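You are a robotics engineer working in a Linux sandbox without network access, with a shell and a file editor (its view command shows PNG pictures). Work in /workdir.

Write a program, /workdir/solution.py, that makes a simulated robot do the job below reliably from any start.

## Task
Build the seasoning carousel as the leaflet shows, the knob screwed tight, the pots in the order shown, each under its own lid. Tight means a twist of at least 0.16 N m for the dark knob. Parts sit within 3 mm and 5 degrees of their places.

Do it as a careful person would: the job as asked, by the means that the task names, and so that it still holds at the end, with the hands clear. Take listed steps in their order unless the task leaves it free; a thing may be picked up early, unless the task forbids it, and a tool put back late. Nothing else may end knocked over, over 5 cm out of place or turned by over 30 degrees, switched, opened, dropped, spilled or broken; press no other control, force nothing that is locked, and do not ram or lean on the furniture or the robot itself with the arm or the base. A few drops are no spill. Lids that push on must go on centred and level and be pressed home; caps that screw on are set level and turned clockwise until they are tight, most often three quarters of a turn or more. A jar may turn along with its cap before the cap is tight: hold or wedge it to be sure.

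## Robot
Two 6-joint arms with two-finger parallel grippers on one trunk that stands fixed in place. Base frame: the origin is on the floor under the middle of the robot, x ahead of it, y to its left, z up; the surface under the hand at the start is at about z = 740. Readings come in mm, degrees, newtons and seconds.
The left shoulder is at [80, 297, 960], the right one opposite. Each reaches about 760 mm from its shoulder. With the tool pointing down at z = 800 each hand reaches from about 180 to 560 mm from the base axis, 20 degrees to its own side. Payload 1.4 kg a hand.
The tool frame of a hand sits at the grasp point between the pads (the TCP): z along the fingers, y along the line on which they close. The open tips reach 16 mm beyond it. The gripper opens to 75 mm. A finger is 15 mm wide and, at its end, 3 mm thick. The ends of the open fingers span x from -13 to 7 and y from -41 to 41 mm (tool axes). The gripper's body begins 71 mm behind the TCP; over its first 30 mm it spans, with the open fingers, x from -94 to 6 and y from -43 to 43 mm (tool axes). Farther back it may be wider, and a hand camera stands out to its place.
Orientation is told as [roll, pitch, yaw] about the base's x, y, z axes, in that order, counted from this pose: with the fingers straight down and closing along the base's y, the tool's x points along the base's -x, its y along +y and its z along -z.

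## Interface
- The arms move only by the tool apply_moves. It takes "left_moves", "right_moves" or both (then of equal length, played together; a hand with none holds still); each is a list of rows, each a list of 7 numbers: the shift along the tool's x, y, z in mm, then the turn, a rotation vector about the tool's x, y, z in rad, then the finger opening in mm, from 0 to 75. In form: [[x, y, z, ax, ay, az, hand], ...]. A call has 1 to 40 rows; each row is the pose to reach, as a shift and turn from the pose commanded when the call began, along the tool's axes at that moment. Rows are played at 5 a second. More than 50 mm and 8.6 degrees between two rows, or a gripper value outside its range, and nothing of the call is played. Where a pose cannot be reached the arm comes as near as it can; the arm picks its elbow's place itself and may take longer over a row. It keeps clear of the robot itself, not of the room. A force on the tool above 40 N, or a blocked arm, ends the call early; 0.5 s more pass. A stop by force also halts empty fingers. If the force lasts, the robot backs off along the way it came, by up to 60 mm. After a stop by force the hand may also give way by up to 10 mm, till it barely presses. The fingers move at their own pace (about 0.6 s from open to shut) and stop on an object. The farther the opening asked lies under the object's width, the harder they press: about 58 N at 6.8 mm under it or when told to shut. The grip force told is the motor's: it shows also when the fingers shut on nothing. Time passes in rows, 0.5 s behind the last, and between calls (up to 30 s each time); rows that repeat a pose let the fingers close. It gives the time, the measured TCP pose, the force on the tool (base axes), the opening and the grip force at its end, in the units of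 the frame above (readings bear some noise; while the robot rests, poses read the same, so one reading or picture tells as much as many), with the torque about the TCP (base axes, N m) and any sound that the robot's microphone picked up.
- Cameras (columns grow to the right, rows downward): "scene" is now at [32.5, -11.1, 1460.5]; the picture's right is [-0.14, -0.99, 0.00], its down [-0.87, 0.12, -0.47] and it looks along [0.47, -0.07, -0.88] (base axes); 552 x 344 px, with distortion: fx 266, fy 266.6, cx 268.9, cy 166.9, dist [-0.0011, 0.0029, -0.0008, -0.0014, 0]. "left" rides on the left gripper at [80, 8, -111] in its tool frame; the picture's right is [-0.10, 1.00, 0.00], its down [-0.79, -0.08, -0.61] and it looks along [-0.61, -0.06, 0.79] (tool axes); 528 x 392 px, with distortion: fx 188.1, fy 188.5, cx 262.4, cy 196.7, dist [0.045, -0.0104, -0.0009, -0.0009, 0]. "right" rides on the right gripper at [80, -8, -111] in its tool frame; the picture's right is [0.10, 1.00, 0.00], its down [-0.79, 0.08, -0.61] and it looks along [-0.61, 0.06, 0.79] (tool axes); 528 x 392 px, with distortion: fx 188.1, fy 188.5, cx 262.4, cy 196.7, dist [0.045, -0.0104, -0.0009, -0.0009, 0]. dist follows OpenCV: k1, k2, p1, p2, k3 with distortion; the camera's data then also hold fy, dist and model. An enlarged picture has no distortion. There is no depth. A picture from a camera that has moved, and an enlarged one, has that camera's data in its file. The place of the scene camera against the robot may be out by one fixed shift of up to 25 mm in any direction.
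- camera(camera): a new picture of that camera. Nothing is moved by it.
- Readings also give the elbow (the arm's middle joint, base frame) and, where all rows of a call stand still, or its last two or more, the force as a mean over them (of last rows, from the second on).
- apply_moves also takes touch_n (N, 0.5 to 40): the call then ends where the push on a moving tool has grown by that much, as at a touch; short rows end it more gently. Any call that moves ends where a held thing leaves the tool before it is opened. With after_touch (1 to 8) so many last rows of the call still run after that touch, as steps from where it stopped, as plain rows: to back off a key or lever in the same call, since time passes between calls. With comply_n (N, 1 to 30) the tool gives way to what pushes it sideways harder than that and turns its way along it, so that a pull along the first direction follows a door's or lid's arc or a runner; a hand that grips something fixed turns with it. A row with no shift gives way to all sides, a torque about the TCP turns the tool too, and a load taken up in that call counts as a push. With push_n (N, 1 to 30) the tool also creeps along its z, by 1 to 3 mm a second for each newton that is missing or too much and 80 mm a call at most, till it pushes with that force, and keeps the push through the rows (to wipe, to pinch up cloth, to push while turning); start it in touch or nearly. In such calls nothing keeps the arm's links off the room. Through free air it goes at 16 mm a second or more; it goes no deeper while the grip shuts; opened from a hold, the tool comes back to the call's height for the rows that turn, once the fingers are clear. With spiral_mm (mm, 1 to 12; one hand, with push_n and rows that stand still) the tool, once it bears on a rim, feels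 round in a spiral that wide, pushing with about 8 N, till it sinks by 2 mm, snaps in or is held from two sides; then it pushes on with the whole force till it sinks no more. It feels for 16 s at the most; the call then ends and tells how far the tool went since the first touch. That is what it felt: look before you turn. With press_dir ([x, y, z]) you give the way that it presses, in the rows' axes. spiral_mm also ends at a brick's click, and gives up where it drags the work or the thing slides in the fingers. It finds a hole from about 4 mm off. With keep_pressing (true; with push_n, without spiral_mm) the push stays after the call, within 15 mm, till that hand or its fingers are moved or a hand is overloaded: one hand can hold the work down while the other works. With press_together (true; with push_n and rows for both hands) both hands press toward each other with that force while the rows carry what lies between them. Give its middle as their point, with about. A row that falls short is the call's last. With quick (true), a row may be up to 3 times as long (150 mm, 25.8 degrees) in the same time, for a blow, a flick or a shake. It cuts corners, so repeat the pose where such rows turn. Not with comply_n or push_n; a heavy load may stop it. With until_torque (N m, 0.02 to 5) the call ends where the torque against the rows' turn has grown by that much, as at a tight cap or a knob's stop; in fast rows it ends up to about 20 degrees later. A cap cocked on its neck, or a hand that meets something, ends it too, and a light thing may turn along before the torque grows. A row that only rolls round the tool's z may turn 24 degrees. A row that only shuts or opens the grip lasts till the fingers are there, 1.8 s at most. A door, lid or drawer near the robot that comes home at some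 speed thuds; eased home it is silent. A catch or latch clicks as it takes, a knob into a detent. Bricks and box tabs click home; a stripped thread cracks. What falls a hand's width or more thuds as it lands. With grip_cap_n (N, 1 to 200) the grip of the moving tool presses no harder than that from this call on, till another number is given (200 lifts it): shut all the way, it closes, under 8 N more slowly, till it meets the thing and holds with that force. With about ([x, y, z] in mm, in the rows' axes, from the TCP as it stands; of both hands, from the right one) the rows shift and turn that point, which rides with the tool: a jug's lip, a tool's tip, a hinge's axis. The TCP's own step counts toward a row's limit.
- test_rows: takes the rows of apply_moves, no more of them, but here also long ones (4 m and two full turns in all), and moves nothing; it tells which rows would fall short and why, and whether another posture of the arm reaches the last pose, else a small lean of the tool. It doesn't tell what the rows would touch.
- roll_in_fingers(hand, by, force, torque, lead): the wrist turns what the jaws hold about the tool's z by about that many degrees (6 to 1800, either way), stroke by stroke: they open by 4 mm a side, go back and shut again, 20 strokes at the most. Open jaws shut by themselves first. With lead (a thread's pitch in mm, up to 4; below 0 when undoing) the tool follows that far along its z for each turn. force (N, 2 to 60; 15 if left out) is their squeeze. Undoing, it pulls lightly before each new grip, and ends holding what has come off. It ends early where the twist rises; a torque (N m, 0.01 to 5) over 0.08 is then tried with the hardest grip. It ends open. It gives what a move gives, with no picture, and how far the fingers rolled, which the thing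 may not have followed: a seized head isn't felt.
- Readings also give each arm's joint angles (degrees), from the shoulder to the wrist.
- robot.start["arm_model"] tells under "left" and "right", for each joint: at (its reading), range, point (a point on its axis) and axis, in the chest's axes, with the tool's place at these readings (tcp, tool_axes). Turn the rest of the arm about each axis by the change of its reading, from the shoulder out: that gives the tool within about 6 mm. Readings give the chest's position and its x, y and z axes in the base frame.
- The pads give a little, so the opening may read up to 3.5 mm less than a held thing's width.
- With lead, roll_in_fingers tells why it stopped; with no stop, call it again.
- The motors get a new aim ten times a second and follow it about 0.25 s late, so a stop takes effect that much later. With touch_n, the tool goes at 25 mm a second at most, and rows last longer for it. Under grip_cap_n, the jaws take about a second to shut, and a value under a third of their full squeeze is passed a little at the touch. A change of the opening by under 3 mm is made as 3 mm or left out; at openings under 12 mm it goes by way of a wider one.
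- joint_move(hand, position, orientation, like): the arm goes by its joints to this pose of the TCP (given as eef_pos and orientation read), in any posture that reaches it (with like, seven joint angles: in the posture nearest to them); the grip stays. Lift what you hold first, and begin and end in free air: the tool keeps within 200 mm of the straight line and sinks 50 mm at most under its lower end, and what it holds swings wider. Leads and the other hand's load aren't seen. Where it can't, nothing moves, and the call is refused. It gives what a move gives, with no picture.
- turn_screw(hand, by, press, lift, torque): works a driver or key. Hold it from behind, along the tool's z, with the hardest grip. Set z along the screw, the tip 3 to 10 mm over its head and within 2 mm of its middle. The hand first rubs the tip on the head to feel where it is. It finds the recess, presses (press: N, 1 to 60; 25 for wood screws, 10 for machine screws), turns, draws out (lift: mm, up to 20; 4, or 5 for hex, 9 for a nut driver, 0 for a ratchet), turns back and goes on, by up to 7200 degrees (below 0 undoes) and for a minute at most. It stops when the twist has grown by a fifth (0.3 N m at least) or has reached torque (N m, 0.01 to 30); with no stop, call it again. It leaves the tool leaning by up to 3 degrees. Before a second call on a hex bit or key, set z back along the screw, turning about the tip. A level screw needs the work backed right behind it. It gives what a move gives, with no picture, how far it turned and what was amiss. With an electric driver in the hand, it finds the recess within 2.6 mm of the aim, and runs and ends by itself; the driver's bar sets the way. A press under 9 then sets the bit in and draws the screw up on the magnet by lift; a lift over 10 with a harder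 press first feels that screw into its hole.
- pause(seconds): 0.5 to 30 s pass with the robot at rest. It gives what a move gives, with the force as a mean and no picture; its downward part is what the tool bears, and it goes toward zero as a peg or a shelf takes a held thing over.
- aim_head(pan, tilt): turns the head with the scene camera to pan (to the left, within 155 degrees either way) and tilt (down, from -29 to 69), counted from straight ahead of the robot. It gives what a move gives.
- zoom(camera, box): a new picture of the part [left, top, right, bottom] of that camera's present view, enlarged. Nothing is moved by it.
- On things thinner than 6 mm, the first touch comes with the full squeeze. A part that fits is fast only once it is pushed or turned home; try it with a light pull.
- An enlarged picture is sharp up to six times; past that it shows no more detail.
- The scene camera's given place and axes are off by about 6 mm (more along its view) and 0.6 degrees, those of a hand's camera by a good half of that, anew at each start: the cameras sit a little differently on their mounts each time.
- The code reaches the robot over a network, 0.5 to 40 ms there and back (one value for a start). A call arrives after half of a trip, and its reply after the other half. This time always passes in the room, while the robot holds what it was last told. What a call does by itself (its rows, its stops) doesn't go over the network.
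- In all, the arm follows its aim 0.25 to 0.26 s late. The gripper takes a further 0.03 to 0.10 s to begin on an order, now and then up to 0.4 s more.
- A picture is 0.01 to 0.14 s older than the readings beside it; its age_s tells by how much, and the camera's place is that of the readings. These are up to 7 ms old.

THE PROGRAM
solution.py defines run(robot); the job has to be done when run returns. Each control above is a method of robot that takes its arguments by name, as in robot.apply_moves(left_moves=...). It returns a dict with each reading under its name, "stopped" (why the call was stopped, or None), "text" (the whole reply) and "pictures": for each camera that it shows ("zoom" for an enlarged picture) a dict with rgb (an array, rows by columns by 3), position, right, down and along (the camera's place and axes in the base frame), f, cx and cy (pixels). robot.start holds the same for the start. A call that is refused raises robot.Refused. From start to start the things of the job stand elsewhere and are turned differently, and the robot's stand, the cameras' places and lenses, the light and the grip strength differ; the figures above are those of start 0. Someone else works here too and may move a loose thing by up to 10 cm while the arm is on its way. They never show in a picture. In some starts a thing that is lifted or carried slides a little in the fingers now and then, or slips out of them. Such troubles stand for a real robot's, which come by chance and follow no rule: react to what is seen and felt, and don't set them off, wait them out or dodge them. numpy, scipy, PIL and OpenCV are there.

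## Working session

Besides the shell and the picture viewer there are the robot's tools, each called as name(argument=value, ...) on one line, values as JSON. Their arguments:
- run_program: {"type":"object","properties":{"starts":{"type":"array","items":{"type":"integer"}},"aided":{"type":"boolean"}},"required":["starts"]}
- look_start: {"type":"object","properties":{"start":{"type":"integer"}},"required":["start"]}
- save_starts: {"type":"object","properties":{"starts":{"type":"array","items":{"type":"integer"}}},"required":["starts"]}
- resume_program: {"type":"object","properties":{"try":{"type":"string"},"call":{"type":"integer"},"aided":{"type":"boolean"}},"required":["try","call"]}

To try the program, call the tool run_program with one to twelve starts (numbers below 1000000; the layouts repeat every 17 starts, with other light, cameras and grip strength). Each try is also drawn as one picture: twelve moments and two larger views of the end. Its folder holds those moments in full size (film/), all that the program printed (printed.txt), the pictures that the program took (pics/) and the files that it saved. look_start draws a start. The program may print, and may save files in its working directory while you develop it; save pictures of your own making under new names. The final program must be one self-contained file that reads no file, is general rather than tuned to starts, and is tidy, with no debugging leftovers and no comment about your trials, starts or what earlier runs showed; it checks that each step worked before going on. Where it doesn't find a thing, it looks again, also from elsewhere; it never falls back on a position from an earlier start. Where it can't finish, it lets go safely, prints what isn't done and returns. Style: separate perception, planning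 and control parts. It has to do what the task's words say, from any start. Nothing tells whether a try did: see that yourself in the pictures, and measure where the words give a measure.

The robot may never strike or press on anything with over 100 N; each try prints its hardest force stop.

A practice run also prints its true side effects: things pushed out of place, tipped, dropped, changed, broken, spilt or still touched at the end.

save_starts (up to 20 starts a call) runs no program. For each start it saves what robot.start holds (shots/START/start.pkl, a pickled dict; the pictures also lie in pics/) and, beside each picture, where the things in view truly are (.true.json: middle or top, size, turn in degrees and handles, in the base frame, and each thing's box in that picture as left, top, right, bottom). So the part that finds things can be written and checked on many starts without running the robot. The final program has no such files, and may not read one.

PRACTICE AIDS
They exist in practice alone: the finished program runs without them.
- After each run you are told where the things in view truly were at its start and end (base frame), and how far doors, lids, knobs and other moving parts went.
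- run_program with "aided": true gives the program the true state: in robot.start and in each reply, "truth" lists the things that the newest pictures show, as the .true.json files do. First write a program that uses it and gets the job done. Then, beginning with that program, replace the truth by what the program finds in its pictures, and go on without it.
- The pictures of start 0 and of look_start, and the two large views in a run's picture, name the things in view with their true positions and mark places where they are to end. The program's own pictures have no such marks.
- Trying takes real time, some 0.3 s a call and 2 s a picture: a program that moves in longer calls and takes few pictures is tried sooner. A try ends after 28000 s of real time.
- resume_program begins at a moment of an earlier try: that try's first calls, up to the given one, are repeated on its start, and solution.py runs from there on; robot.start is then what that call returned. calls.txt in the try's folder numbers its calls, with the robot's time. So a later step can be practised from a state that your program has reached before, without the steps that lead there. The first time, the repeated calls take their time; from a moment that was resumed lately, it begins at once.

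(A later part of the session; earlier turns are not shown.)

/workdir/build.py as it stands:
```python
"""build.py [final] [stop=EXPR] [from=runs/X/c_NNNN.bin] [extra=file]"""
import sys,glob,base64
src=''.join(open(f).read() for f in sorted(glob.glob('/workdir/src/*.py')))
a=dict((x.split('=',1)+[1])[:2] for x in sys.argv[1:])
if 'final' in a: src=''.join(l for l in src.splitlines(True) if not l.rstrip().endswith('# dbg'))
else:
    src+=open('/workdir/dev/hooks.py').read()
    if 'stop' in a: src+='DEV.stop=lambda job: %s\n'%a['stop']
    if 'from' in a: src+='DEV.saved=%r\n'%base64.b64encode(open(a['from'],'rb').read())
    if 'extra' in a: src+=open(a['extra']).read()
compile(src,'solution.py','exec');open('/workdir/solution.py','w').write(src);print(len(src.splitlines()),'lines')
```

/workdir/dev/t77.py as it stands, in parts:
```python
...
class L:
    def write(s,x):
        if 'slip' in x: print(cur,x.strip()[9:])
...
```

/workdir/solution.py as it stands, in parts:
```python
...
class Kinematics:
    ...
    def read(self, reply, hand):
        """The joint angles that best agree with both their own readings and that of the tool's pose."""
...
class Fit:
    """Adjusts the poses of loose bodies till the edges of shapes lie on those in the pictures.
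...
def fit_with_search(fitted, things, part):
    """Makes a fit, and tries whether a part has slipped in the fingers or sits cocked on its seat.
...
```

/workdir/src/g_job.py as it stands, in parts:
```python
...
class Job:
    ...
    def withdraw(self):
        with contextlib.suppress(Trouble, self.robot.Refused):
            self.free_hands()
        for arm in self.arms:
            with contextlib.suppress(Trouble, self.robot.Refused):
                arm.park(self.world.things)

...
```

```bash
cd /workdir && sed -n 1660,2050p solution.py
```

```text
# =====================================================================================
# Control: the arms
# =====================================================================================

class Trouble(Exception):
    """A step didn't go as planned."""


class DeadEnd(Trouble):
    """Trying again wouldn't help."""


class Friction:
    """How far each joint's command must lead its reading: a bias, and a dead band on either side of it.

    Both depend on the weight that the joint bears; what is left over is learnt from move to move.
    """

    STIFFNESS = np.array([80, 80, 80, 10, 10, 10])
    BIAS = np.radians([0, -0.18, -0.04, 0, 0, 0])
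    BAND, BAND_BY_WEIGHT = np.radians([[0.22, 0.2, 0.3, 0.45, 0.48, 0.36], [0, 0.078, 0.04, 0.15, 0, 0]])
    SCATTER, TOOL_SCATTER = np.radians([0.06, 0.12, 0.12, 0.18, 0.12, 0.12]), 0.9

    def __init__(self, model):
        self.model, self.state = model, np.c_[self.BIAS, np.zeros(6)]
        self.covariance = np.tile(np.diag(np.radians([0.2, 0.1]) ** 2), (6, 1, 1))

    def lead(self, joints, sides):
        bias = self.state[:, 0] - self.model.torques(joints, 0) / self.STIFFNESS
        return bias + sides * (self.state[:, 1] + self.BAND + self.BAND_BY_WEIGHT * np.abs(self.model.torques(joints)))

    def sides(self, joints, lead):
        """Where in its dead band each joint rests, from -1 to 1."""
        middle = self.lead(joints, 0)
        return np.clip((lead - middle) / (self.lead(joints, 1) - middle), -1, 1)

    def doubt(self, bias, band=0.0):
        self.covariance += np.diag([bias ** 2, band ** 2])

    def learn(self, joints, lead, sides, moved):
        surprise = np.clip(lead - self.lead(joints, sides), -0.6 * DEG, 0.6 * DEG)
        by_shift = np.linalg.pinv(self.model.kinematics.jacobian(joints))[:, :3]
        scatter = self.SCATTER ** 2 + ((self.TOOL_SCATTER * by_shift) ** 2).sum(axis=1)
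        for k in np.flatnonzero(moved):
            row = np.array([1.0, sides[k]])
            gain = self.covariance[k] @ row / (row @ self.covariance[k] @ row + scatter[k])
            self.state[k] += gain * surprise[k]
            self.covariance[k] -= np.outer(gain, row @ self.covariance[k])
        self.state[:, 1] = np.maximum(self.state[:, 1], -0.4 * self.BAND)


class Arm:
    """One arm: keeps track of its commanded pose, and makes up for its joints' friction."""

    STILL, RATE, ROW_TIME = 0.05 * DEG, 55 * DEG, 0.2
    SUBSETS = np.array(list(itertools.product((0.0, 1.0), repeat=6)))

    def __init__(self, robot, hand):
        start = robot.start
        self.robot, self.hand, self.side = robot, hand, 1 if hand == "left" else -1
        chest = pose(start["chest position"], np.transpose(start["chest axes"]))
        self.kinematics = Kinematics(start["arm_model"][hand], chest)
        self.model = ArmModel(self.kinematics)
        self.friction = Friction(self.model)
        self.command = read_pose(start, hand)
        self.told_mount = inverse(self.command) @ camera_pose(start["pictures"][hand])
        self.sighted, self.sightings = start, 1
        self.tool = Body(self.command)
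        self.camera = Body(self.told_mount, self.tool)
        self.grip, self.held, self.parked = 75.0, None, False
        self.park_pose = pose([100, 526 * self.side, 1000], leaning(80 * DEG * self.side, 0))
        self._take(start)

    def _take(self, reply):
        self.reply, self.opening = reply, reply[f"{self.hand}_grip_width"]
        self._locate(self.kinematics.read(reply, self.hand))

    def _locate(self, joints):
        self.joints = joints
        self.model.arrive(self.joints)
        self.tool.local = self.model.tool(self.joints)

    @property
    def lead(self):
        return self.kinematics.solve(self.command) - self.joints

    @property
    def sides(self):
        return self.friction.sides(self.joints, self.lead)

    @property
    def holds(self):
        return self.held is not None and self.opening > self.grip + 3.5

    def resting(self, share=0.0):
        """The command at which the joints stay where they are, with only a share of their present push."""
        return self.kinematics.forward(self.joints + self.friction.lead(self.joints, share * self.sides))

    def set_command(self, told):
        """Goes by the joints, with the elbow up, to a pose as the robot reads it."""
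        like = np.array(self.reply[f"{self.hand}_joint angles"])
        like[self.kinematics.used] = self.kinematics.solve(told) / DEG
        self._take(self.robot.joint_move(hand=self.hand, position=told[:3, 3].tolist(),
                                         orientation=orientation_of(told), like=like.tolist()))
        self.command = told

    def rest(self):
        self._take(self.robot.pause(seconds=0.7))

    def play(self, poses, **options):
        """Plays commanded poses as rows; tells why the robot stopped them, if it did."""
        rows, before = [], self.command
        for target in poses:
            step = twist_between(before, target)
            count = int(max(np.linalg.norm(step[:3]) / 48, np.linalg.norm(step[3:]) / (8.2 * DEG))) + 1
            rows += [blend(before, target, (k + 1) / count) for k in range(count)]
            before = target
        for first in range(0, len(rows), 40):
            moves = [[*twist_between(self.command, row).tolist(), self.grip] for row in rows[first:first + 40]]
            self._take(self.robot.apply_moves(**{f"{self.hand}_moves": moves}, **options))
            self.command = rows[first + len(moves) - 1]
            stopped = self.reply["stopped"]
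            if stopped or "out of reach" in self.reply["text"]:
                self.command = read_pose(self.reply, self.hand)
                self.set_command(self.resting())
            if stopped:
                return stopped
        return None

    def _commands(self, path, speed):
        """Commanded poses that take the joints along a path with a soft start and end, and the joints' last ways.

        An elbow that is nearly straight is moved slowly and given time to come to rest.
        """
        path = np.vstack([self.joints, path])
        wanting = np.maximum(self.kinematics.LEAST_BEND - self.kinematics.bend(path[1:]), 0)
        path[1:, 1:4] += np.outer(wanting, (-0.5, 1.0, -0.5))
        tools = self.kinematics.forward(path)
        shifts = np.linalg.norm(np.diff(tools[:, :3, 3], axis=0), axis=1)
        turns = np.linalg.norm(np.diff(tools[:, :3, :3], axis=0), axis=(1, 2)) / np.sqrt(2)
        swings, bends = np.abs(np.diff(path, axis=0)), self.kinematics.bend(path)
        elbow_rates = np.maximum(np.minimum(bends[1:], bends[:-1]) - 10 * DEG, 8 * DEG)
        times = np.max([shifts / speed, turns * 300 / speed, swings.max(axis=1) / self.RATE,
                        swings[:, 2] / elbow_rates], axis=0)
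        along = np.r_[0, np.cumsum(times / self.ROW_TIME + 1e-9)]
        rows = np.arange(1, int(along[-1] + 2.7) + 1)
        pace = np.cumsum(np.minimum(np.minimum(rows, rows[::-1]) / 3, 1))
        steps = np.stack([np.interp(pace / pace[-1] * along[-1], along, column) for column in path.T], axis=1)
        sides, anchor, ways = self.sides, self.joints, []
        idle = np.ptp(path, axis=0) < self.STILL
        for joints in steps:
            moving = (np.abs(joints - anchor) > 0.2 * self.STILL) & ~idle
            sides, anchor = np.where(moving, np.sign(joints - anchor), sides), np.where(moving, joints, anchor)
            ways.append(sides)
        commands = np.where(idle, self.joints + self.lead, steps + self.friction.lead(steps, np.array(ways)))
        commands = np.clip(commands, *(self.kinematics.limits + (0.3 * DEG, -0.3 * DEG)).T)
        waits = 4 if bends[-1] < 40 * DEG else 1
        return self.kinematics.forward(np.vstack([commands] + [commands[-1]] * waits)), sides, idle

    def follow(self, path, speed, free=True):
        """Takes the joints along a path at a speed in mm/s; in free air, learns their friction from it."""
        before, self.parked = self.joints, False
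        poses, sides, idle = self._commands(path, speed)
        stopped = self.play(poses)
        if stopped:
            raise Trouble(f"the {self.hand} arm was stopped ({stopped})")
        if free and np.linalg.norm(self.offset(self.model.tool(np.atleast_2d(path)[-1]), PAD_MIDDLE)) > 40:
            self.set_command(self.resting())
            raise Trouble(f"the {self.hand} arm was held up on its way")
        travel = min(np.linalg.norm(self.joints - before), 1)
        self.friction.doubt((0.03 + 0.15 * travel) * DEG, (0.005 + 0.04 * travel) * DEG)
        if free and np.allclose(self.command, poses[-1]):
            self.friction.learn(self.joints, self.lead, sides, ~idle)

    def travel(self, tools, speed=None, free=True):
        self.follow(self.model.joints(tools)[0], speed or (150 if self.held else 210), free)

    def slide(self, goal, speed=60, free=True):
        self.travel(straight(self.tool.pose, goal), speed, free)

    def park(self, things):
        if not self.parked:
            self.travel(route(self, self.park_pose, things, 25, 30))
            self.parked = True

    def twist(self, point):
        """The torque, in N m, with which the hand turns clockwise about the plumb line through a point."""
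        lever = (self.tool.position - point) / 1000
        return (self.reply[f"{self.hand}_torque"] + np.cross(lever, self.reply[f"{self.hand}_force"]))[2]

    def aim(self, goal, point):
        """A short move toward a pose, by those joints that bring a point of the tool most surely to its place."""
        effect = self.kinematics.jacobian(self.joints, point) / np.c_[[0.5, 0.5, 1.5, 0.6 * DEG, 0.6 * DEG, 2 * DEG]]
        wanted, sides = self.model.joints(goal)[0] - self.joints, self.sides
        steps = np.linalg.pinv(effect * self.SUBSETS[:, None, :], 1e-4) @ (effect @ wanted)
        scatter = np.radians(0.06 + 0.07 * np.abs(np.sign(steps) - sides)) * self.SUBSETS
        costs = (((wanted - steps) @ effect.T) ** 2).sum(axis=1) + (scatter ** 2 @ (effect ** 2).sum(axis=0))
        steps = steps[np.where(np.abs(steps - wanted).max(axis=1) < 3 * DEG, costs, np.inf).argmin()]
        if np.abs(steps).max() > self.STILL:
            self.follow(self.joints + steps, 60)

    def offset(self, goal, point):
        """How far a point of the tool is from where it would be at a pose."""
        return apply(self.tool.pose, point) - apply(goal, point)

    def settle(self, goal, point, tolerance, tries=3):
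        for _ in range(tries):
            if np.linalg.norm(self.offset(goal, point) * (1, 1, 0.6)) < tolerance:
                break
            self.aim(goal, point)

    def set_grip(self, opening, relax=False, **options):
        """Moves the fingers; with relax, the arm first stops pressing on what it touches."""
        if relax:
            self.play([self.resting(0.6)])
        self.grip = float(np.clip(opening, 0, 75))
        self.play([self.command] * (5 if self.kinematics.bend(self.joints) < 40 * DEG else 2), **options)

    def hold(self, part):
        self.held, self.model.load = part, HANDLING[part.kind].mass if part else 0.0
        self.friction.doubt(0.1 * DEG)

    def cover(self, view, margin):
        """Marks the arm's pixels in a view."""
        pieces = hand_pieces(self.hand, self.opening)
        own = view.camera is self.camera
        for piece in pieces[:-2] if own else pieces:
            view.cover(apply(self.tool.pose, piece), margin)
        joints = self.model.skeleton(self.joints)
        for k in () if own else range(1, 5):
            view.cover(joints[k:k + 2], 50 + margin)

    def view(self, box=None):
        """A picture of the hand's camera, or of a part of its field."""
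        if box is None:
            picture = self.robot.camera(camera=self.hand)["pictures"][self.hand]
        else:
            picture = self.robot.zoom(camera=self.hand, box=box)["pictures"]["zoom"]
        if self.sighted is not self.reply:
            self.sighted, self.sightings = self.reply, self.sightings + 1
            mount = inverse(self.kinematics.forward(self.joints)) @ camera_pose(picture)
            self.told_mount = blend(self.told_mount, mount, 1 / self.sightings)
        self._locate(self.kinematics.solve(camera_pose(picture) @ inverse(self.told_mount)))
        return View(picture, self.camera)


# =====================================================================================
# Control: looking about with the head and the hands
# =====================================================================================

class Head:
    """The scene camera."""

    FOCAL = 1000.0
    STRIPS = ((0.31, 1.08), (-0.03, 0.95), (-0.37, 0.54))

    def __init__(self, robot, pan, tilt):
        self.robot = robot
        robot.aim_head(pan=pan, tilt=tilt)
        picture = robot.camera(camera="scene")["pictures"]["scene"]
        self.camera = Body(camera_pose(picture))
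        self.whole = View(picture, self.camera)

    def _zoom(self, middle, focal):
        size = np.array([self.whole.width, self.whole.height], float)
        half = size / 2 * min(self.whole.focal[0] / focal, 1)
        middle = np.clip(middle, half, size - half)
        return self.robot.zoom(camera="scene", box=np.r_[middle - half, middle + half].tolist())["pictures"]["zoom"]

    def panorama(self):
        """The table and the leaflet, put together from enlarged pictures."""
        focal, (cx, cy) = self.whole.focal[0], self.whole.centre
        width, tiles = self.whole.width * focal / self.FOCAL, []
        for down, half in self.STRIPS:
            left, right = max(cx - half * focal, 0), min(cx + half * focal, self.whole.width)
            for column in np.linspace(left + width / 2, right - width / 2, int(np.ceil((right - left) / width))):
                tiles.append(self._zoom((column, cy + down * focal), self.FOCAL))
        return View(stitch(tiles), self.camera)

    def close_up(self, point, radius):
        distance = np.linalg.norm(point - self.camera.position)
        focal = min(0.5 * self.whole.height * distance / radius, 6 * self.whole.focal[0])
        return View(self._zoom(self.whole.pixels(point), focal), self.camera)


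class Eyes:
    """Keeps what is known of the room, and of the hands' true places, up to date with the cameras."""

    # Poses of the left hand (mirrored for the right one): its place, and its azimuth and lean in degrees.
    LOOKOUTS = (((400, 150, 930), -24, 10), ((430, 400, 900), -15, 25), ((520, 0, 900), -8, 30))
    SEARCH = (((330, 120, 900), -20, 0), ((380, 420, 900), 10, 10),
              ((600, 400, 900), 5, 35), ((620, 170, 900), -35, 35))
    HEAD_AIMS = ((0, 55), (6, 52), (-6, 57))
    FINGER_BOX = [176, 140, 352, 270]
    HEAD_SPREAD = np.array([13, 13, 18, 0.012, 0.012, 0.012])

    def __init__(self, robot, arms, world):
        self.robot, self.arms, self.world = robot, arms, world
        self.head = self.order = None

    def first_survey(self):
        """Finds the things and reads the leaflet; turns the head and tries again if that or the base doesn't show."""
        for pan, tilt in self.HEAD_AIMS:
            self.world.clear()
            self.head = Head(self.robot, pan, tilt)
            view = self.head.panorama()
            self.world.find_missing(view, self.HEAD_SPREAD, 30.0, upset=False)
            self.order = read_leaflet(view)
            if self.order and self.world.base.local is not None:
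                return
        raise DeadEnd("the base or the leaflet isn't to be seen")

    def survey(self, seated):
        """Parks the arms, checks the loose things and some seated ones, and looks for what is missing."""
        world = self.world
        for arm in self.arms:
            arm.park(world.things)
        view = self.head.panorama()
        world.verify(view, self.HEAD_SPREAD / 100, seated)
        world.find_missing(view, self.HEAD_SPREAD / 100)

    def _visit(self, arm, lookout):
        (x, y, z), azimuth, lean = lookout
        goal = pose((x, y * arm.side, z), leaning(azimuth * arm.side * DEG, lean * DEG))
        arm.travel(route(arm, goal, self.world.things, 30, 40))
        arm.rest()

    def calibrate(self, arm):
        """Learns where a hand and its camera truly are, from a few looks over the table."""
        mounted = False
        for lookout in self.LOOKOUTS:
            self._visit(arm, lookout)
            mounted = mounted or calibrate_mount(arm.view(self.FINGER_BOX), arm.tool, arm.opening)
            self.look(arm, {})
        arm.park(self.world.things)

    def search(self, wanted):
        """Looks for missing parts from elsewhere, with the hands' cameras."""
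        for arm in self.arms:
            for lookout in self.SEARCH:
                if any(part.local is not None for part in wanted):
                    break
                self._visit(arm, lookout)
                fit = self.look(arm, {})
                if fit:
                    self.world.find_missing(fit.views[0], np.zeros(6))
            arm.park(self.world.things)

    def _fit(self, arm, loose, from_head):
        views, things = [arm.view()], self.world.things
        arm.cover(views[0], 2)
        if from_head is not None:
            views.append(self.head.close_up(from_head.position, from_head.shape.radius + 25))
            arm.cover(views[1], 5)
            loose = {**loose, self.head.camera: self.HEAD_SPREAD / 200}
        spread = arm.model.spread(arm.joints)
        doubt = np.sqrt(np.diag(spread)[3:].max())
        if doubt > 0.7 * DEG:
            fixed = [body for body in things if body is not arm.held]
            arm.tool.local = search_turn(views[0], fixed, min(3 * doubt, 10 * DEG)) @ arm.tool.local
        platter = self.world.platter
        if platter in loose and platter.parent is self.world.base:
            search_spin(views[:1], platter, things)
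        fit = fit_with_search(lambda: Fit(views, things, {arm.tool: spread, **loose}, reaches=(12, 9, 6, 4, 3, 2, 2)),
                              things, arm.held or from_head)
        return fit

    def look(self, arm, loose, from_head=None):
        """Sets a hand's pose and those of some loose things right by the hand's camera; gives the fit, if it is good.

        A picture that is far from what was expected may have caught the arm before it was at rest, and is taken again.
        """
        before = {body: body.local for body in [self.head.camera, *loose]}
        for attempt in range(3):
            if attempt == 2:
                arm.model.loosen()
            fit = self._fit(arm, loose, from_head)
            moved = [None] + [body for body in fit.samples if body.parent is None]
            agreement = max(fit.agreement(*(other for other in fit.samples if body not in other.lineage()))
                            for body in moved)
            if agreement > 0.55 and (attempt or fit.surprise(arm.tool) < 4):
                arm.model.learn(arm.joints, arm.tool.pose, fit.spread(arm.tool))
                return fit
            for body, local in before.items():
                body.local = local
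            arm.rest()
        return None


# =====================================================================================
# Control: handling the parts
```

```bash
cd /workdir && sed -n 2050,2430p solution.py
```

```text
# Control: handling the parts
# =====================================================================================

class Hands:
    """Takes parts up, sets them on their seats and screws the knob down, checking each by sight and touch."""

    TIGHT = 0.25  # N m beyond the joints' friction
    SCREW_GRIP = 36.0  # N; the pads slip on the knob at about 0.35 N m

    def __init__(self, arms, world, eyes):
        self.arms, self.world, self.eyes = arms, world, eyes
        self.doubted, self.grip_doubt = set(), 1.0

    def approach(self, arm, goal):
        for other in self.arms:
            if other is not arm:
                other.park(self.world.things)
        arm.travel(route(arm, goal, self.world.things, 15, 30 if arm.held else 18))

    def watch(self, arm, loose, needed, from_head=None):
        """Looks with a hand's camera, and makes sure that a thing on the table still is where it was."""
        fit = self.eyes.look(arm, loose, from_head)
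        if not fit:
            raise Trouble(f"the {arm.hand} camera doesn't show what it should")
        stack = self.world.stack(needed)
        shows = sum(fit.samples.get(body, 0) for body in stack) >= 10
        if shows and fit.agreement(*stack) < 0.35 - 0.2 * (needed in self.doubted):
            self.doubted.add(needed)
            raise Trouble(f"the {needed.name} isn't where it was")
        return fit

    def check_place(self, arm, part):
        """Looks at a loose part under the hand, and makes sure that neither it nor a thing near it was moved."""
        fit = self.watch(arm, {part: resting_spread(part, 1.5)}, part, None if part.shape.sphere else part)
        for body in fit.samples:
            near = np.linalg.norm(body.position - part.position) < body.shape.radius + 150
            if near and body.parent is None and body not in self.doubted \
                    and fit.samples[body] > 12 and fit.agreement(*self.world.stack(body)) < 0.2:
                self.doubted.add(body)
                raise Trouble(f"the {body.name} isn't where it was")

    def pick(self, move):
        """Comes down on a part, looking and correcting on the way, and shuts the fingers till they hold it."""
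        arm, part, handling = move.arm, move.part, HANDLING[move.part.kind]

        def grasp(height):
            return shifted(picking_poses(part, move.pick), UP * height)

        def look_at_part():
            self.check_place(arm, part)
            joints, slack = arm.model.joints(grasp(0))
            if slack < 0 or arm.kinematics.bend(joints) < least_bend:
                raise Trouble(f"the {part.name} lies farther out than it seemed")
        least_bend = min(arm.kinematics.bend(arm.model.joints(grasp(0))[0]) - 4 * DEG, 22 * DEG)
        over, width, opening = part.shape.height - handling.tip, width_of(part), opening_for(part, move.pick)
        arm.grip = opening
        self.approach(arm, grasp(over + 22))
        for height in (over + 6, over / 2):
            look_at_part()
            arm.aim(grasp(height), PAD_MIDDLE)
            arm.settle(grasp(height), PAD_MIDDLE, 2.5)
        for _ in range(3):
            arm.aim(grasp(0), PAD_MIDDLE)
            arm.settle(grasp(0), PAD_MIDDLE, 1.5)
            before = arm.tool.pose
            arm.set_grip(width - 9, grip_cap_n=200)
            if abs(arm.opening + 1.5 - width) < 3.5 and np.linalg.norm(arm.offset(grasp(0), PAD_MIDDLE)) < 9:
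                break
            arm.set_grip(opening, relax=True)
            look_at_part()
        else:
            self.world.forget(part)
            raise Trouble(f"the fingers missed the {part.name}")
        part.attach(arm.tool)
        part.local = between_pads(part.local)
        arm.hold(part)
        self.grip_doubt = max(np.linalg.norm(arm.offset(before, PAD_MIDDLE)) / 2.5, 1.0)
        self.doubted.clear()

    def align(self, move):
        """Brings a held part over its seat, looking and correcting on the way down; tells whether it got there."""
        arm, part, seat, handling = move.arm, move.part, move.seat, HANDLING[move.part.kind]
        tolerance = handling.tolerance if seat.parent else 4.0

        def goal(height):
            return shifted(entering_pose(part, seat, move.put), UP * (entry_height(seat) + height))
        height = 36 if part.shape.radius > 30 and seat.parent else 24
        self.approach(arm, goal(height))
        for turn in range(6):
            if not arm.holds:
                raise Trouble(f"the {part.name} slipped out")
            loose = {part: grip_spread(part, 0.5 if turn else self.grip_doubt), **support_spreads(seat)}
            self.watch(arm, loose, seat.lineage()[-1], part if seat.parent and not part.shape.sphere else None)
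            point = apply(part.local, UP * part.shape.sphere)
            offset = arm.offset(goal(height), point)
            askew = 0.0 if part.shape.sphere else tilt_of(inverse(goal(height) @ part.local) @ part.pose)
            aside = np.linalg.norm(offset[:2])
            if height <= 6 and aside < tolerance + 0.15 * turn and askew < (2.5 + 0.5 * turn) * DEG:
                break
            height = 13 if height > 13 and aside > 4 else 5
            arm.aim(goal(height), point)
            arm.settle(goal(height), point, tolerance, 2)
            if height == 5 and tolerance > 1.2:
                break
        return np.linalg.norm(arm.offset(goal(height), point)[:2]) < tolerance + 2

    def lower(self, move):
        """Lets a held part straight down, in steps short enough to meet a rim gently; tells whether it went in."""
        arm, part, seat = move.arm, move.part, move.seat
        point = apply(part.local, UP * part.shape.sphere)
        if release_height(part.kind, seat):
            goal = shifted(placing_pose(part, seat, move.put), UP * release_height(part.kind, seat))
            arm.aim(goal, point)
            arm.settle(goal, point, 1.8)
            return np.linalg.norm(arm.offset(goal, point)[:2]) < 4

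        def height(tool):
            return apply(tool, point)[2] - part.shape.sphere - seat.position[2]
        level, end = arm.tool.pose, -2.0
        if dips(seat):
            level = placing_pose(part, seat, move.put)
            dipped = shifted(entering_pose(part, seat, move.put), UP * (entry_height(seat) - 4.5))
            forward = np.cross(dipped[:3, 1], UP)
            arm.slide(dipped, 30, free=False)
            arm.slide(shifted(dipped, forward * (SHORT["lid"] + 2.5) - UP * 2), 20, free=False)
        for stop in [*np.arange(entry_height(seat) - 7, end + 4, -18), end]:
            arm.slide(shifted(level, UP * (stop - height(level))), free=False)
            reached = height(arm.tool.pose)
            if reached > max(stop, 0) + 4:
                return not seat.parent or reached < entry_height(seat) - 8
        return True

    def release(self, arm, part):
        """Opens the fingers and lifts them off a part."""
        arm.set_grip(max(arm.grip + 9 if arm.held else 0, HANDLING[part.kind].width) + 14, relax=True)
        arm.hold(None)
        if part.parent is arm.tool:
            part.attach(None)
        arm.slide(shifted(arm.tool.pose, UP * (part.shape.height - HANDLING[part.kind].tip + 15)), 100)

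    def check_seat(self, move):
        """Looks whether a part sits on its seat; one that doesn't stays loose where it is."""
        arm, part, seat = move.arm, move.part, move.seat
        part.local = seat.pose if seat.fallen else upright(seat.position, yaw_of(part.pose))
        if not seat.parent:
            self.eyes.look(arm, {part: resting_spread(part, 2.5)})
            return
        part.attach(seat.parent)
        if part.shape.sphere:
            return
        fit = self.eyes.look(arm, {part: [2, 2, 3, 3 * DEG, 3 * DEG, 3 * DEG], **support_spreads(seat)}, part)
        offset = part.position - seat.position
        if not fit or fit.agreement(part) < 0.4:
            raise Trouble(f"the {part.name} doesn't show on its seat")
        if np.linalg.norm(offset * (0.7, 0.7, 1)) > 3 or tilt_of(part.pose) > 5 * DEG:
            part.attach(None)
            raise Trouble(f"the {part.name} isn't home")
        part.local = seat.local @ upright((0, 0, 0), yaw_of(part.local))

    def put(self, move):
        """Sets a held part on its seat; one that meets a rim is lifted and aimed again."""
        for _ in range(4):
            if self.align(move) and self.lower(move):
                break
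        else:
            raise Trouble(f"the {move.part.name} doesn't go in")
        self.release(move.arm, move.part)
        self.check_seat(move)

    def stroke(self, arm, knob, sweep, grip):
        """Turns the knob by one sweep and goes back open; gives the twist, infinite if the pads rolled off."""
        width, grasps = HANDLING["knob"].width, grasp_poses("knob", knob.position, sweep)
        arm.settle(grasps[0], PAD_MIDDLE, 1.5)
        arm.set_grip(width - 9, grip_cap_n=grip)
        if abs(arm.opening - width) > 3:
            raise Trouble("the fingers missed the knob")
        twist = np.inf
        with contextlib.suppress(Trouble):
            arm.travel(grasps, 200, free=False)
            if np.linalg.norm(arm.offset(grasps[-1], PAD_MIDDLE)[:2]) < 7:
                twist = arm.twist(knob.position)
        arm.set_grip(width + 14, relax=True)
        arm.travel(grasps[(sweep * arm.tool.pose[:3, :3]).sum(axis=(1, 2)).argmax()::-1], 240)
        return twist

    def tighten(self, arm, knob, sweep):
        """Runs the knob down with long strokes; once it is stiff, short ones tighten it and measure the twist.

        What the first strokes feel, while the knob still runs free, is the arm's own friction.
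        """
        loose, short = {knob: [0, 0, 1.2, 0, 0, 0]}, sweep[:6]
        arm.grip = HANDLING["knob"].width + 14
        self.approach(arm, shifted(grasp_poses("knob", knob.position, sweep[0]), UP * 35))
        self.watch(arm, loose, self.world.base)
        felt, firm, stiff, grip = [], 0, False, self.SCREW_GRIP
        for count in range(int(10 * 360 / (5 * len(sweep) - 5)) + 25):
            if count % 4 == 3:
                self.watch(arm, {**loose, **support_spreads(knob)}, self.world.base)
            felt.append(self.stroke(arm, knob, short if stiff else sweep, grip))
            twist = felt[-1] - min(np.median(felt[:8]), 0.15)
            firm = firm + 1 if stiff and self.TIGHT < twist < np.inf else 0
            if firm == 2:
                break
            if stiff and 0.5 * self.TIGHT < twist <= self.TIGHT:
                grip = min(grip + 8, 60)
            stiff = twist > 0.45 * self.TIGHT
        self.release(arm, knob)
        self.eyes.look(arm, loose, knob)
        if firm < 2 or knob.local[2, 3] > SEAT_HEIGHTS["knob"] + 3:
            raise Trouble("the knob doesn't screw home")


# =====================================================================================
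# The job
# =====================================================================================

class Job:
    """Works through the leaflet's steps, and takes up again those that didn't hold."""

    SETBACKS = 12

    def __init__(self, robot):
        self.robot, self.world = robot, World()
        self.arms = [Arm(robot, hand) for hand in HANDS]
        self.eyes = Eyes(robot, self.arms, self.world)
        self.hands = Hands(self.arms, self.world, self.eyes)
        self.move, self.unchecked, self.prepared, self.tight = None, [], False, False

    def steps(self):
        """The leaflet's steps, each as a list of groups of like parts; the far pots come first."""
        world, order = self.world, self.eyes.order or dict.fromkeys(HUES, 0.0)
        colours = sorted(order, key=lambda colour: -np.cos(order[colour]))
        return [[[world.bush]], [[world.cage]], [world.balls], [[world.platter]], [[world.knob]],
                [[world.pots[colour]] for colour in colours], [[world.lids[colour]] for colour in colours]]

    def seats(self, part):
        """The free seats that a part may take."""
        world = self.world
        if part.kind == "ball":
            taken = [ball.local[:2, 3] for ball in world.balls if ball.parent]
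            return [seat_on(world.cage, "ball", hole) for hole in HOLES
                    if not any(np.allclose(spot, hole, atol=5) for spot in taken)]
        if part.kind == "pot":
            placed = [pot for pot in world.pots.values() if pot.parent is world.platter]
            turn = -yaw_of(world.platter.pose)
            if placed:
                turn = np.arctan2(placed[0].local[1, 3], placed[0].local[0, 3]) - self.eyes.order[placed[0].colour]
            direction = rotation(UP * (self.eyes.order[part.colour] + turn))[:2, 0]
            return [seat_on(world.platter, "pot", POCKETS[(POCKETS @ direction).argmax()])]
        return [seat_on(world.pots[part.colour] if part.kind == "lid" else world.base, part.kind)]

    def seek(self, parts):
        """Looks for missing parts with the hands and with the head in turn, till one of them shows."""
        for look_again in (lambda: self.eyes.search(parts), self.inspect) * 2:
            look_again()
            if any(part.local is not None for part in parts):
                return
        raise DeadEnd(f"the {parts[0].name} isn't to be seen")

    def bring(self, parts):
        """Makes the next move that brings one of some like parts to its seat."""
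        found = [part for part in parts if part.local is not None]
        if not found:
            self.seek(parts)
            return
        world, planner, move = self.world, Planner(self.arms, self.world), None
        if world.platter in parts:
            move = planner.clearing([body for body in world.loose
                                     if body.kind in ("knob", "pot", "lid") and body not in self.unchecked])
        elif found[0].fallen:
            move = planner.righting(found[0])
        move = move or planner.next_move(found, self.seats(found[0]))
        if move is None:
            raise DeadEnd(f"the {found[0].name} is out of reach")
        self.move, was_fallen = move, move.part.fallen
        self.hands.pick(move)
        self.unchecked.append(move.part)
        self.hands.put(move)
        if was_fallen and (move.part.kind == "lid" or not move.seat.fallen):
            world.forget(move.part)
            self.inspect()

    def screw(self):
        plan = Planner(self.arms, self.world).stroke(self.world.knob)
        if plan is None:
            raise DeadEnd("the knob is out of reach")
        arm, sweep = plan
        self.hands.tighten(arm, self.world.knob, sweep)
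        self.tight = True

    def inspect(self):
        """Surveys the table, with the parts that were set down since the last time and the tops of the pots."""
        world = self.world
        lids = [lid for lid in world.lids.values() if lid in world.things]
        tops = lids + [pot for pot in world.pots.values()
                       if pot.parent and all(np.linalg.norm((lid.position - pot.position)[:2]) > 20 for lid in lids)]
        self.eyes.survey({*self.unchecked, *tops})
        self.unchecked = []

    def advance(self):
        """Does the next thing that is still to do; tells whether there was one."""
        for step in self.steps():
            for group in step:
                parts = [part for part in group if part.parent is None]
                if parts:
                    self.bring(parts)
                    return True
            if any(part in self.unchecked for group in step for part in group):
                self.inspect()
                return True
            if step[0][0] is self.world.knob and not self.tight:
                self.screw()
                return True
        return False

    def free_hands(self):
        """Sets down what a hand still holds; a part that has left the hand over its seat is looked for there."""
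        for arm in self.arms:
            part, move = arm.held, self.move
            if part and arm.holds:
                with contextlib.suppress(Trouble):
                    self.hands.put(Planner(self.arms, self.world).set_aside(move))
            if arm.held:
                over_seat = np.linalg.norm((part.position - move.seat.position)[:2]) < 30
                self.hands.release(arm, part)
                if over_seat:
                    with contextlib.suppress(Trouble):
                        self.hands.check_seat(move)
                else:
                    self.world.forget(part)
            if arm.grip < arm.opening - 3:
                arm.set_grip(arm.opening + 12, relax=True)

    def prepare(self):
        """Takes the arms out of the head's view, finds the things and learns where the hands are."""
        for arm in self.arms:
            arm.set_command(arm.command)
            arm.park([])
        self.eyes.first_survey()
        for arm in self.arms[::-1]:
            self.eyes.calibrate(arm)
        self.prepared = True

    def build(self):
        """Goes on till all is done; after too many setbacks, raises the last of them."""
        setbacks, upset = 0, False
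        while True:
            try:
                if not self.prepared:
                    self.prepare()
                elif upset:
                    self.free_hands()
                    self.inspect()
                upset = False
                if not self.advance():
                    return
            except (Trouble, self.robot.Refused) as trouble:
                setbacks, upset = setbacks + 1, True
                if setbacks > self.SETBACKS or isinstance(trouble, DeadEnd):
                    raise

    def withdraw(self):
        with contextlib.suppress(Trouble, self.robot.Refused):
            self.free_hands()
        for arm in self.arms:
            with contextlib.suppress(Trouble, self.robot.Refused):
                arm.park(self.world.things)

    def undone(self):
        parts = [part.name for step in self.steps() for group in step for part in group if part.parent is None]
        return parts + ["tightening the knob"] * (not self.tight)


def run(robot):
    job = Job(robot)
    try:
        job.build()
        print("The carousel is built.")
    except (Trouble, robot.Refused) as trouble:
        job.withdraw()
        print(f"Gave up: {trouble}. Not done: {', '.join(job.undone())}.")
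```

```bash
cd /workdir && grep -n -A5 "fit = fit_with_search(lambda" src/*.py && tail -14 src/g_job.py && cp -r src src_bak_0325
```

```text
src/g_job.py:90:        fit = fit_with_search(lambda: Fit(views, things, {arm.tool: spread, **loose}, reaches=(12, 9, 6, 4, 3, 2, 2)),
src/g_job.py-91-                              things, arm.held or from_head)
src/g_job.py-92-        note("look %.2f %d" % (fit.agreement(), sum(fit.support.values())), *["| %s %.2f %s" % (body.name, fit.agreement(body) if body.kind else fit.surprise(body), twist_between(before[body], body.pose) / np.r_[1, 1, 1, DEG, DEG, DEG]) for body in before if body is not self.head.camera and body.kind != "base"])  # dbg
src/g_job.py-93-        for view in views:  # dbg
src/g_job.py-94-            show(view, things, "look")  # dbg
src/g_job.py-95-        return fit
    def undone(self):
        parts = [part.name for step in self.steps() for group in step for part in group if part.parent is None]
        return parts + ["tightening the knob"] * (not self.tight)


def run(robot):
    job = Job(robot)
    DEV.job = job  # dbg
    try:
        job.build()
        print("The carousel is built.")
    except (Trouble, robot.Refused) as trouble:
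        job.withdraw()
        print(f"Gave up: {trouble}. Not done: {', '.join(job.undone())}.")
```

```bash
cd /workdir && python - <<'E'
p='src/g_job.py';s=open(p).read()
a=s.index("        fit = fit_with_search(lambda: Fit(views");b=s.index("        return fit\n",a)+len("        return fit\n")
old=s[a:b].splitlines(True)
new=('''        fitted = functools.partial(Fit, views, things, {arm.tool: spread, **loose}, reaches=(12, 9, 6, 4, 3, 2, 2))
        fit = fit_with_search(fitted, things, arm.held or from_head)  # dbg
'''+''.join(old[2:5])+'''        return fit  # dbg
        return fit_with_search(fitted, things, arm.held or from_head)
''')
s=s[:a]+new+s[b:]
s=s.replace('''    except (Trouble, robot.Refused) as trouble:
        job.withdraw()''','''    except Exception as trouble:  # whatever ends the job, the hands let go first
        import traceback; traceback.print_exc()  # dbg
        job.withdraw()''')
open(p,'w').write(s)
E
python build.py final && awk 'length>120' solution.py; grep -n -B3 -A4 "fitted = functools.partial(Fit, views" solution.py; tail -9 solution.py; python -c "import solution"; cp solution.py /tmp/sol_final_0325.py; md5sum solution.py
```

```text
2429 lines
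2020-        platter = self.world.platter
2021-        if platter in loose and platter.parent is self.world.base:
2022-            search_spin(views[:1], platter, things)
2023:        fitted = functools.partial(Fit, views, things, {arm.tool: spread, **loose}, reaches=(12, 9, 6, 4, 3, 2, 2))
2024-        return fit_with_search(fitted, things, arm.held or from_head)
2025-
2026-    def look(self, arm, loose, from_head=None):
2027-        """Sets a hand's pose and those of some loose things right by the hand's camera; gives the fit, if it is good.

def run(robot):
    job = Job(robot)
    try:
        job.build()
        print("The carousel is built.")
    except Exception as trouble:  # whatever ends the job, the hands let go first
        job.withdraw()
        print(f"Gave up: {trouble}. Not done: {', '.join(job.undone())}.")
6335f114a6ef2ab2e7463edbb6161187  solution.py
```

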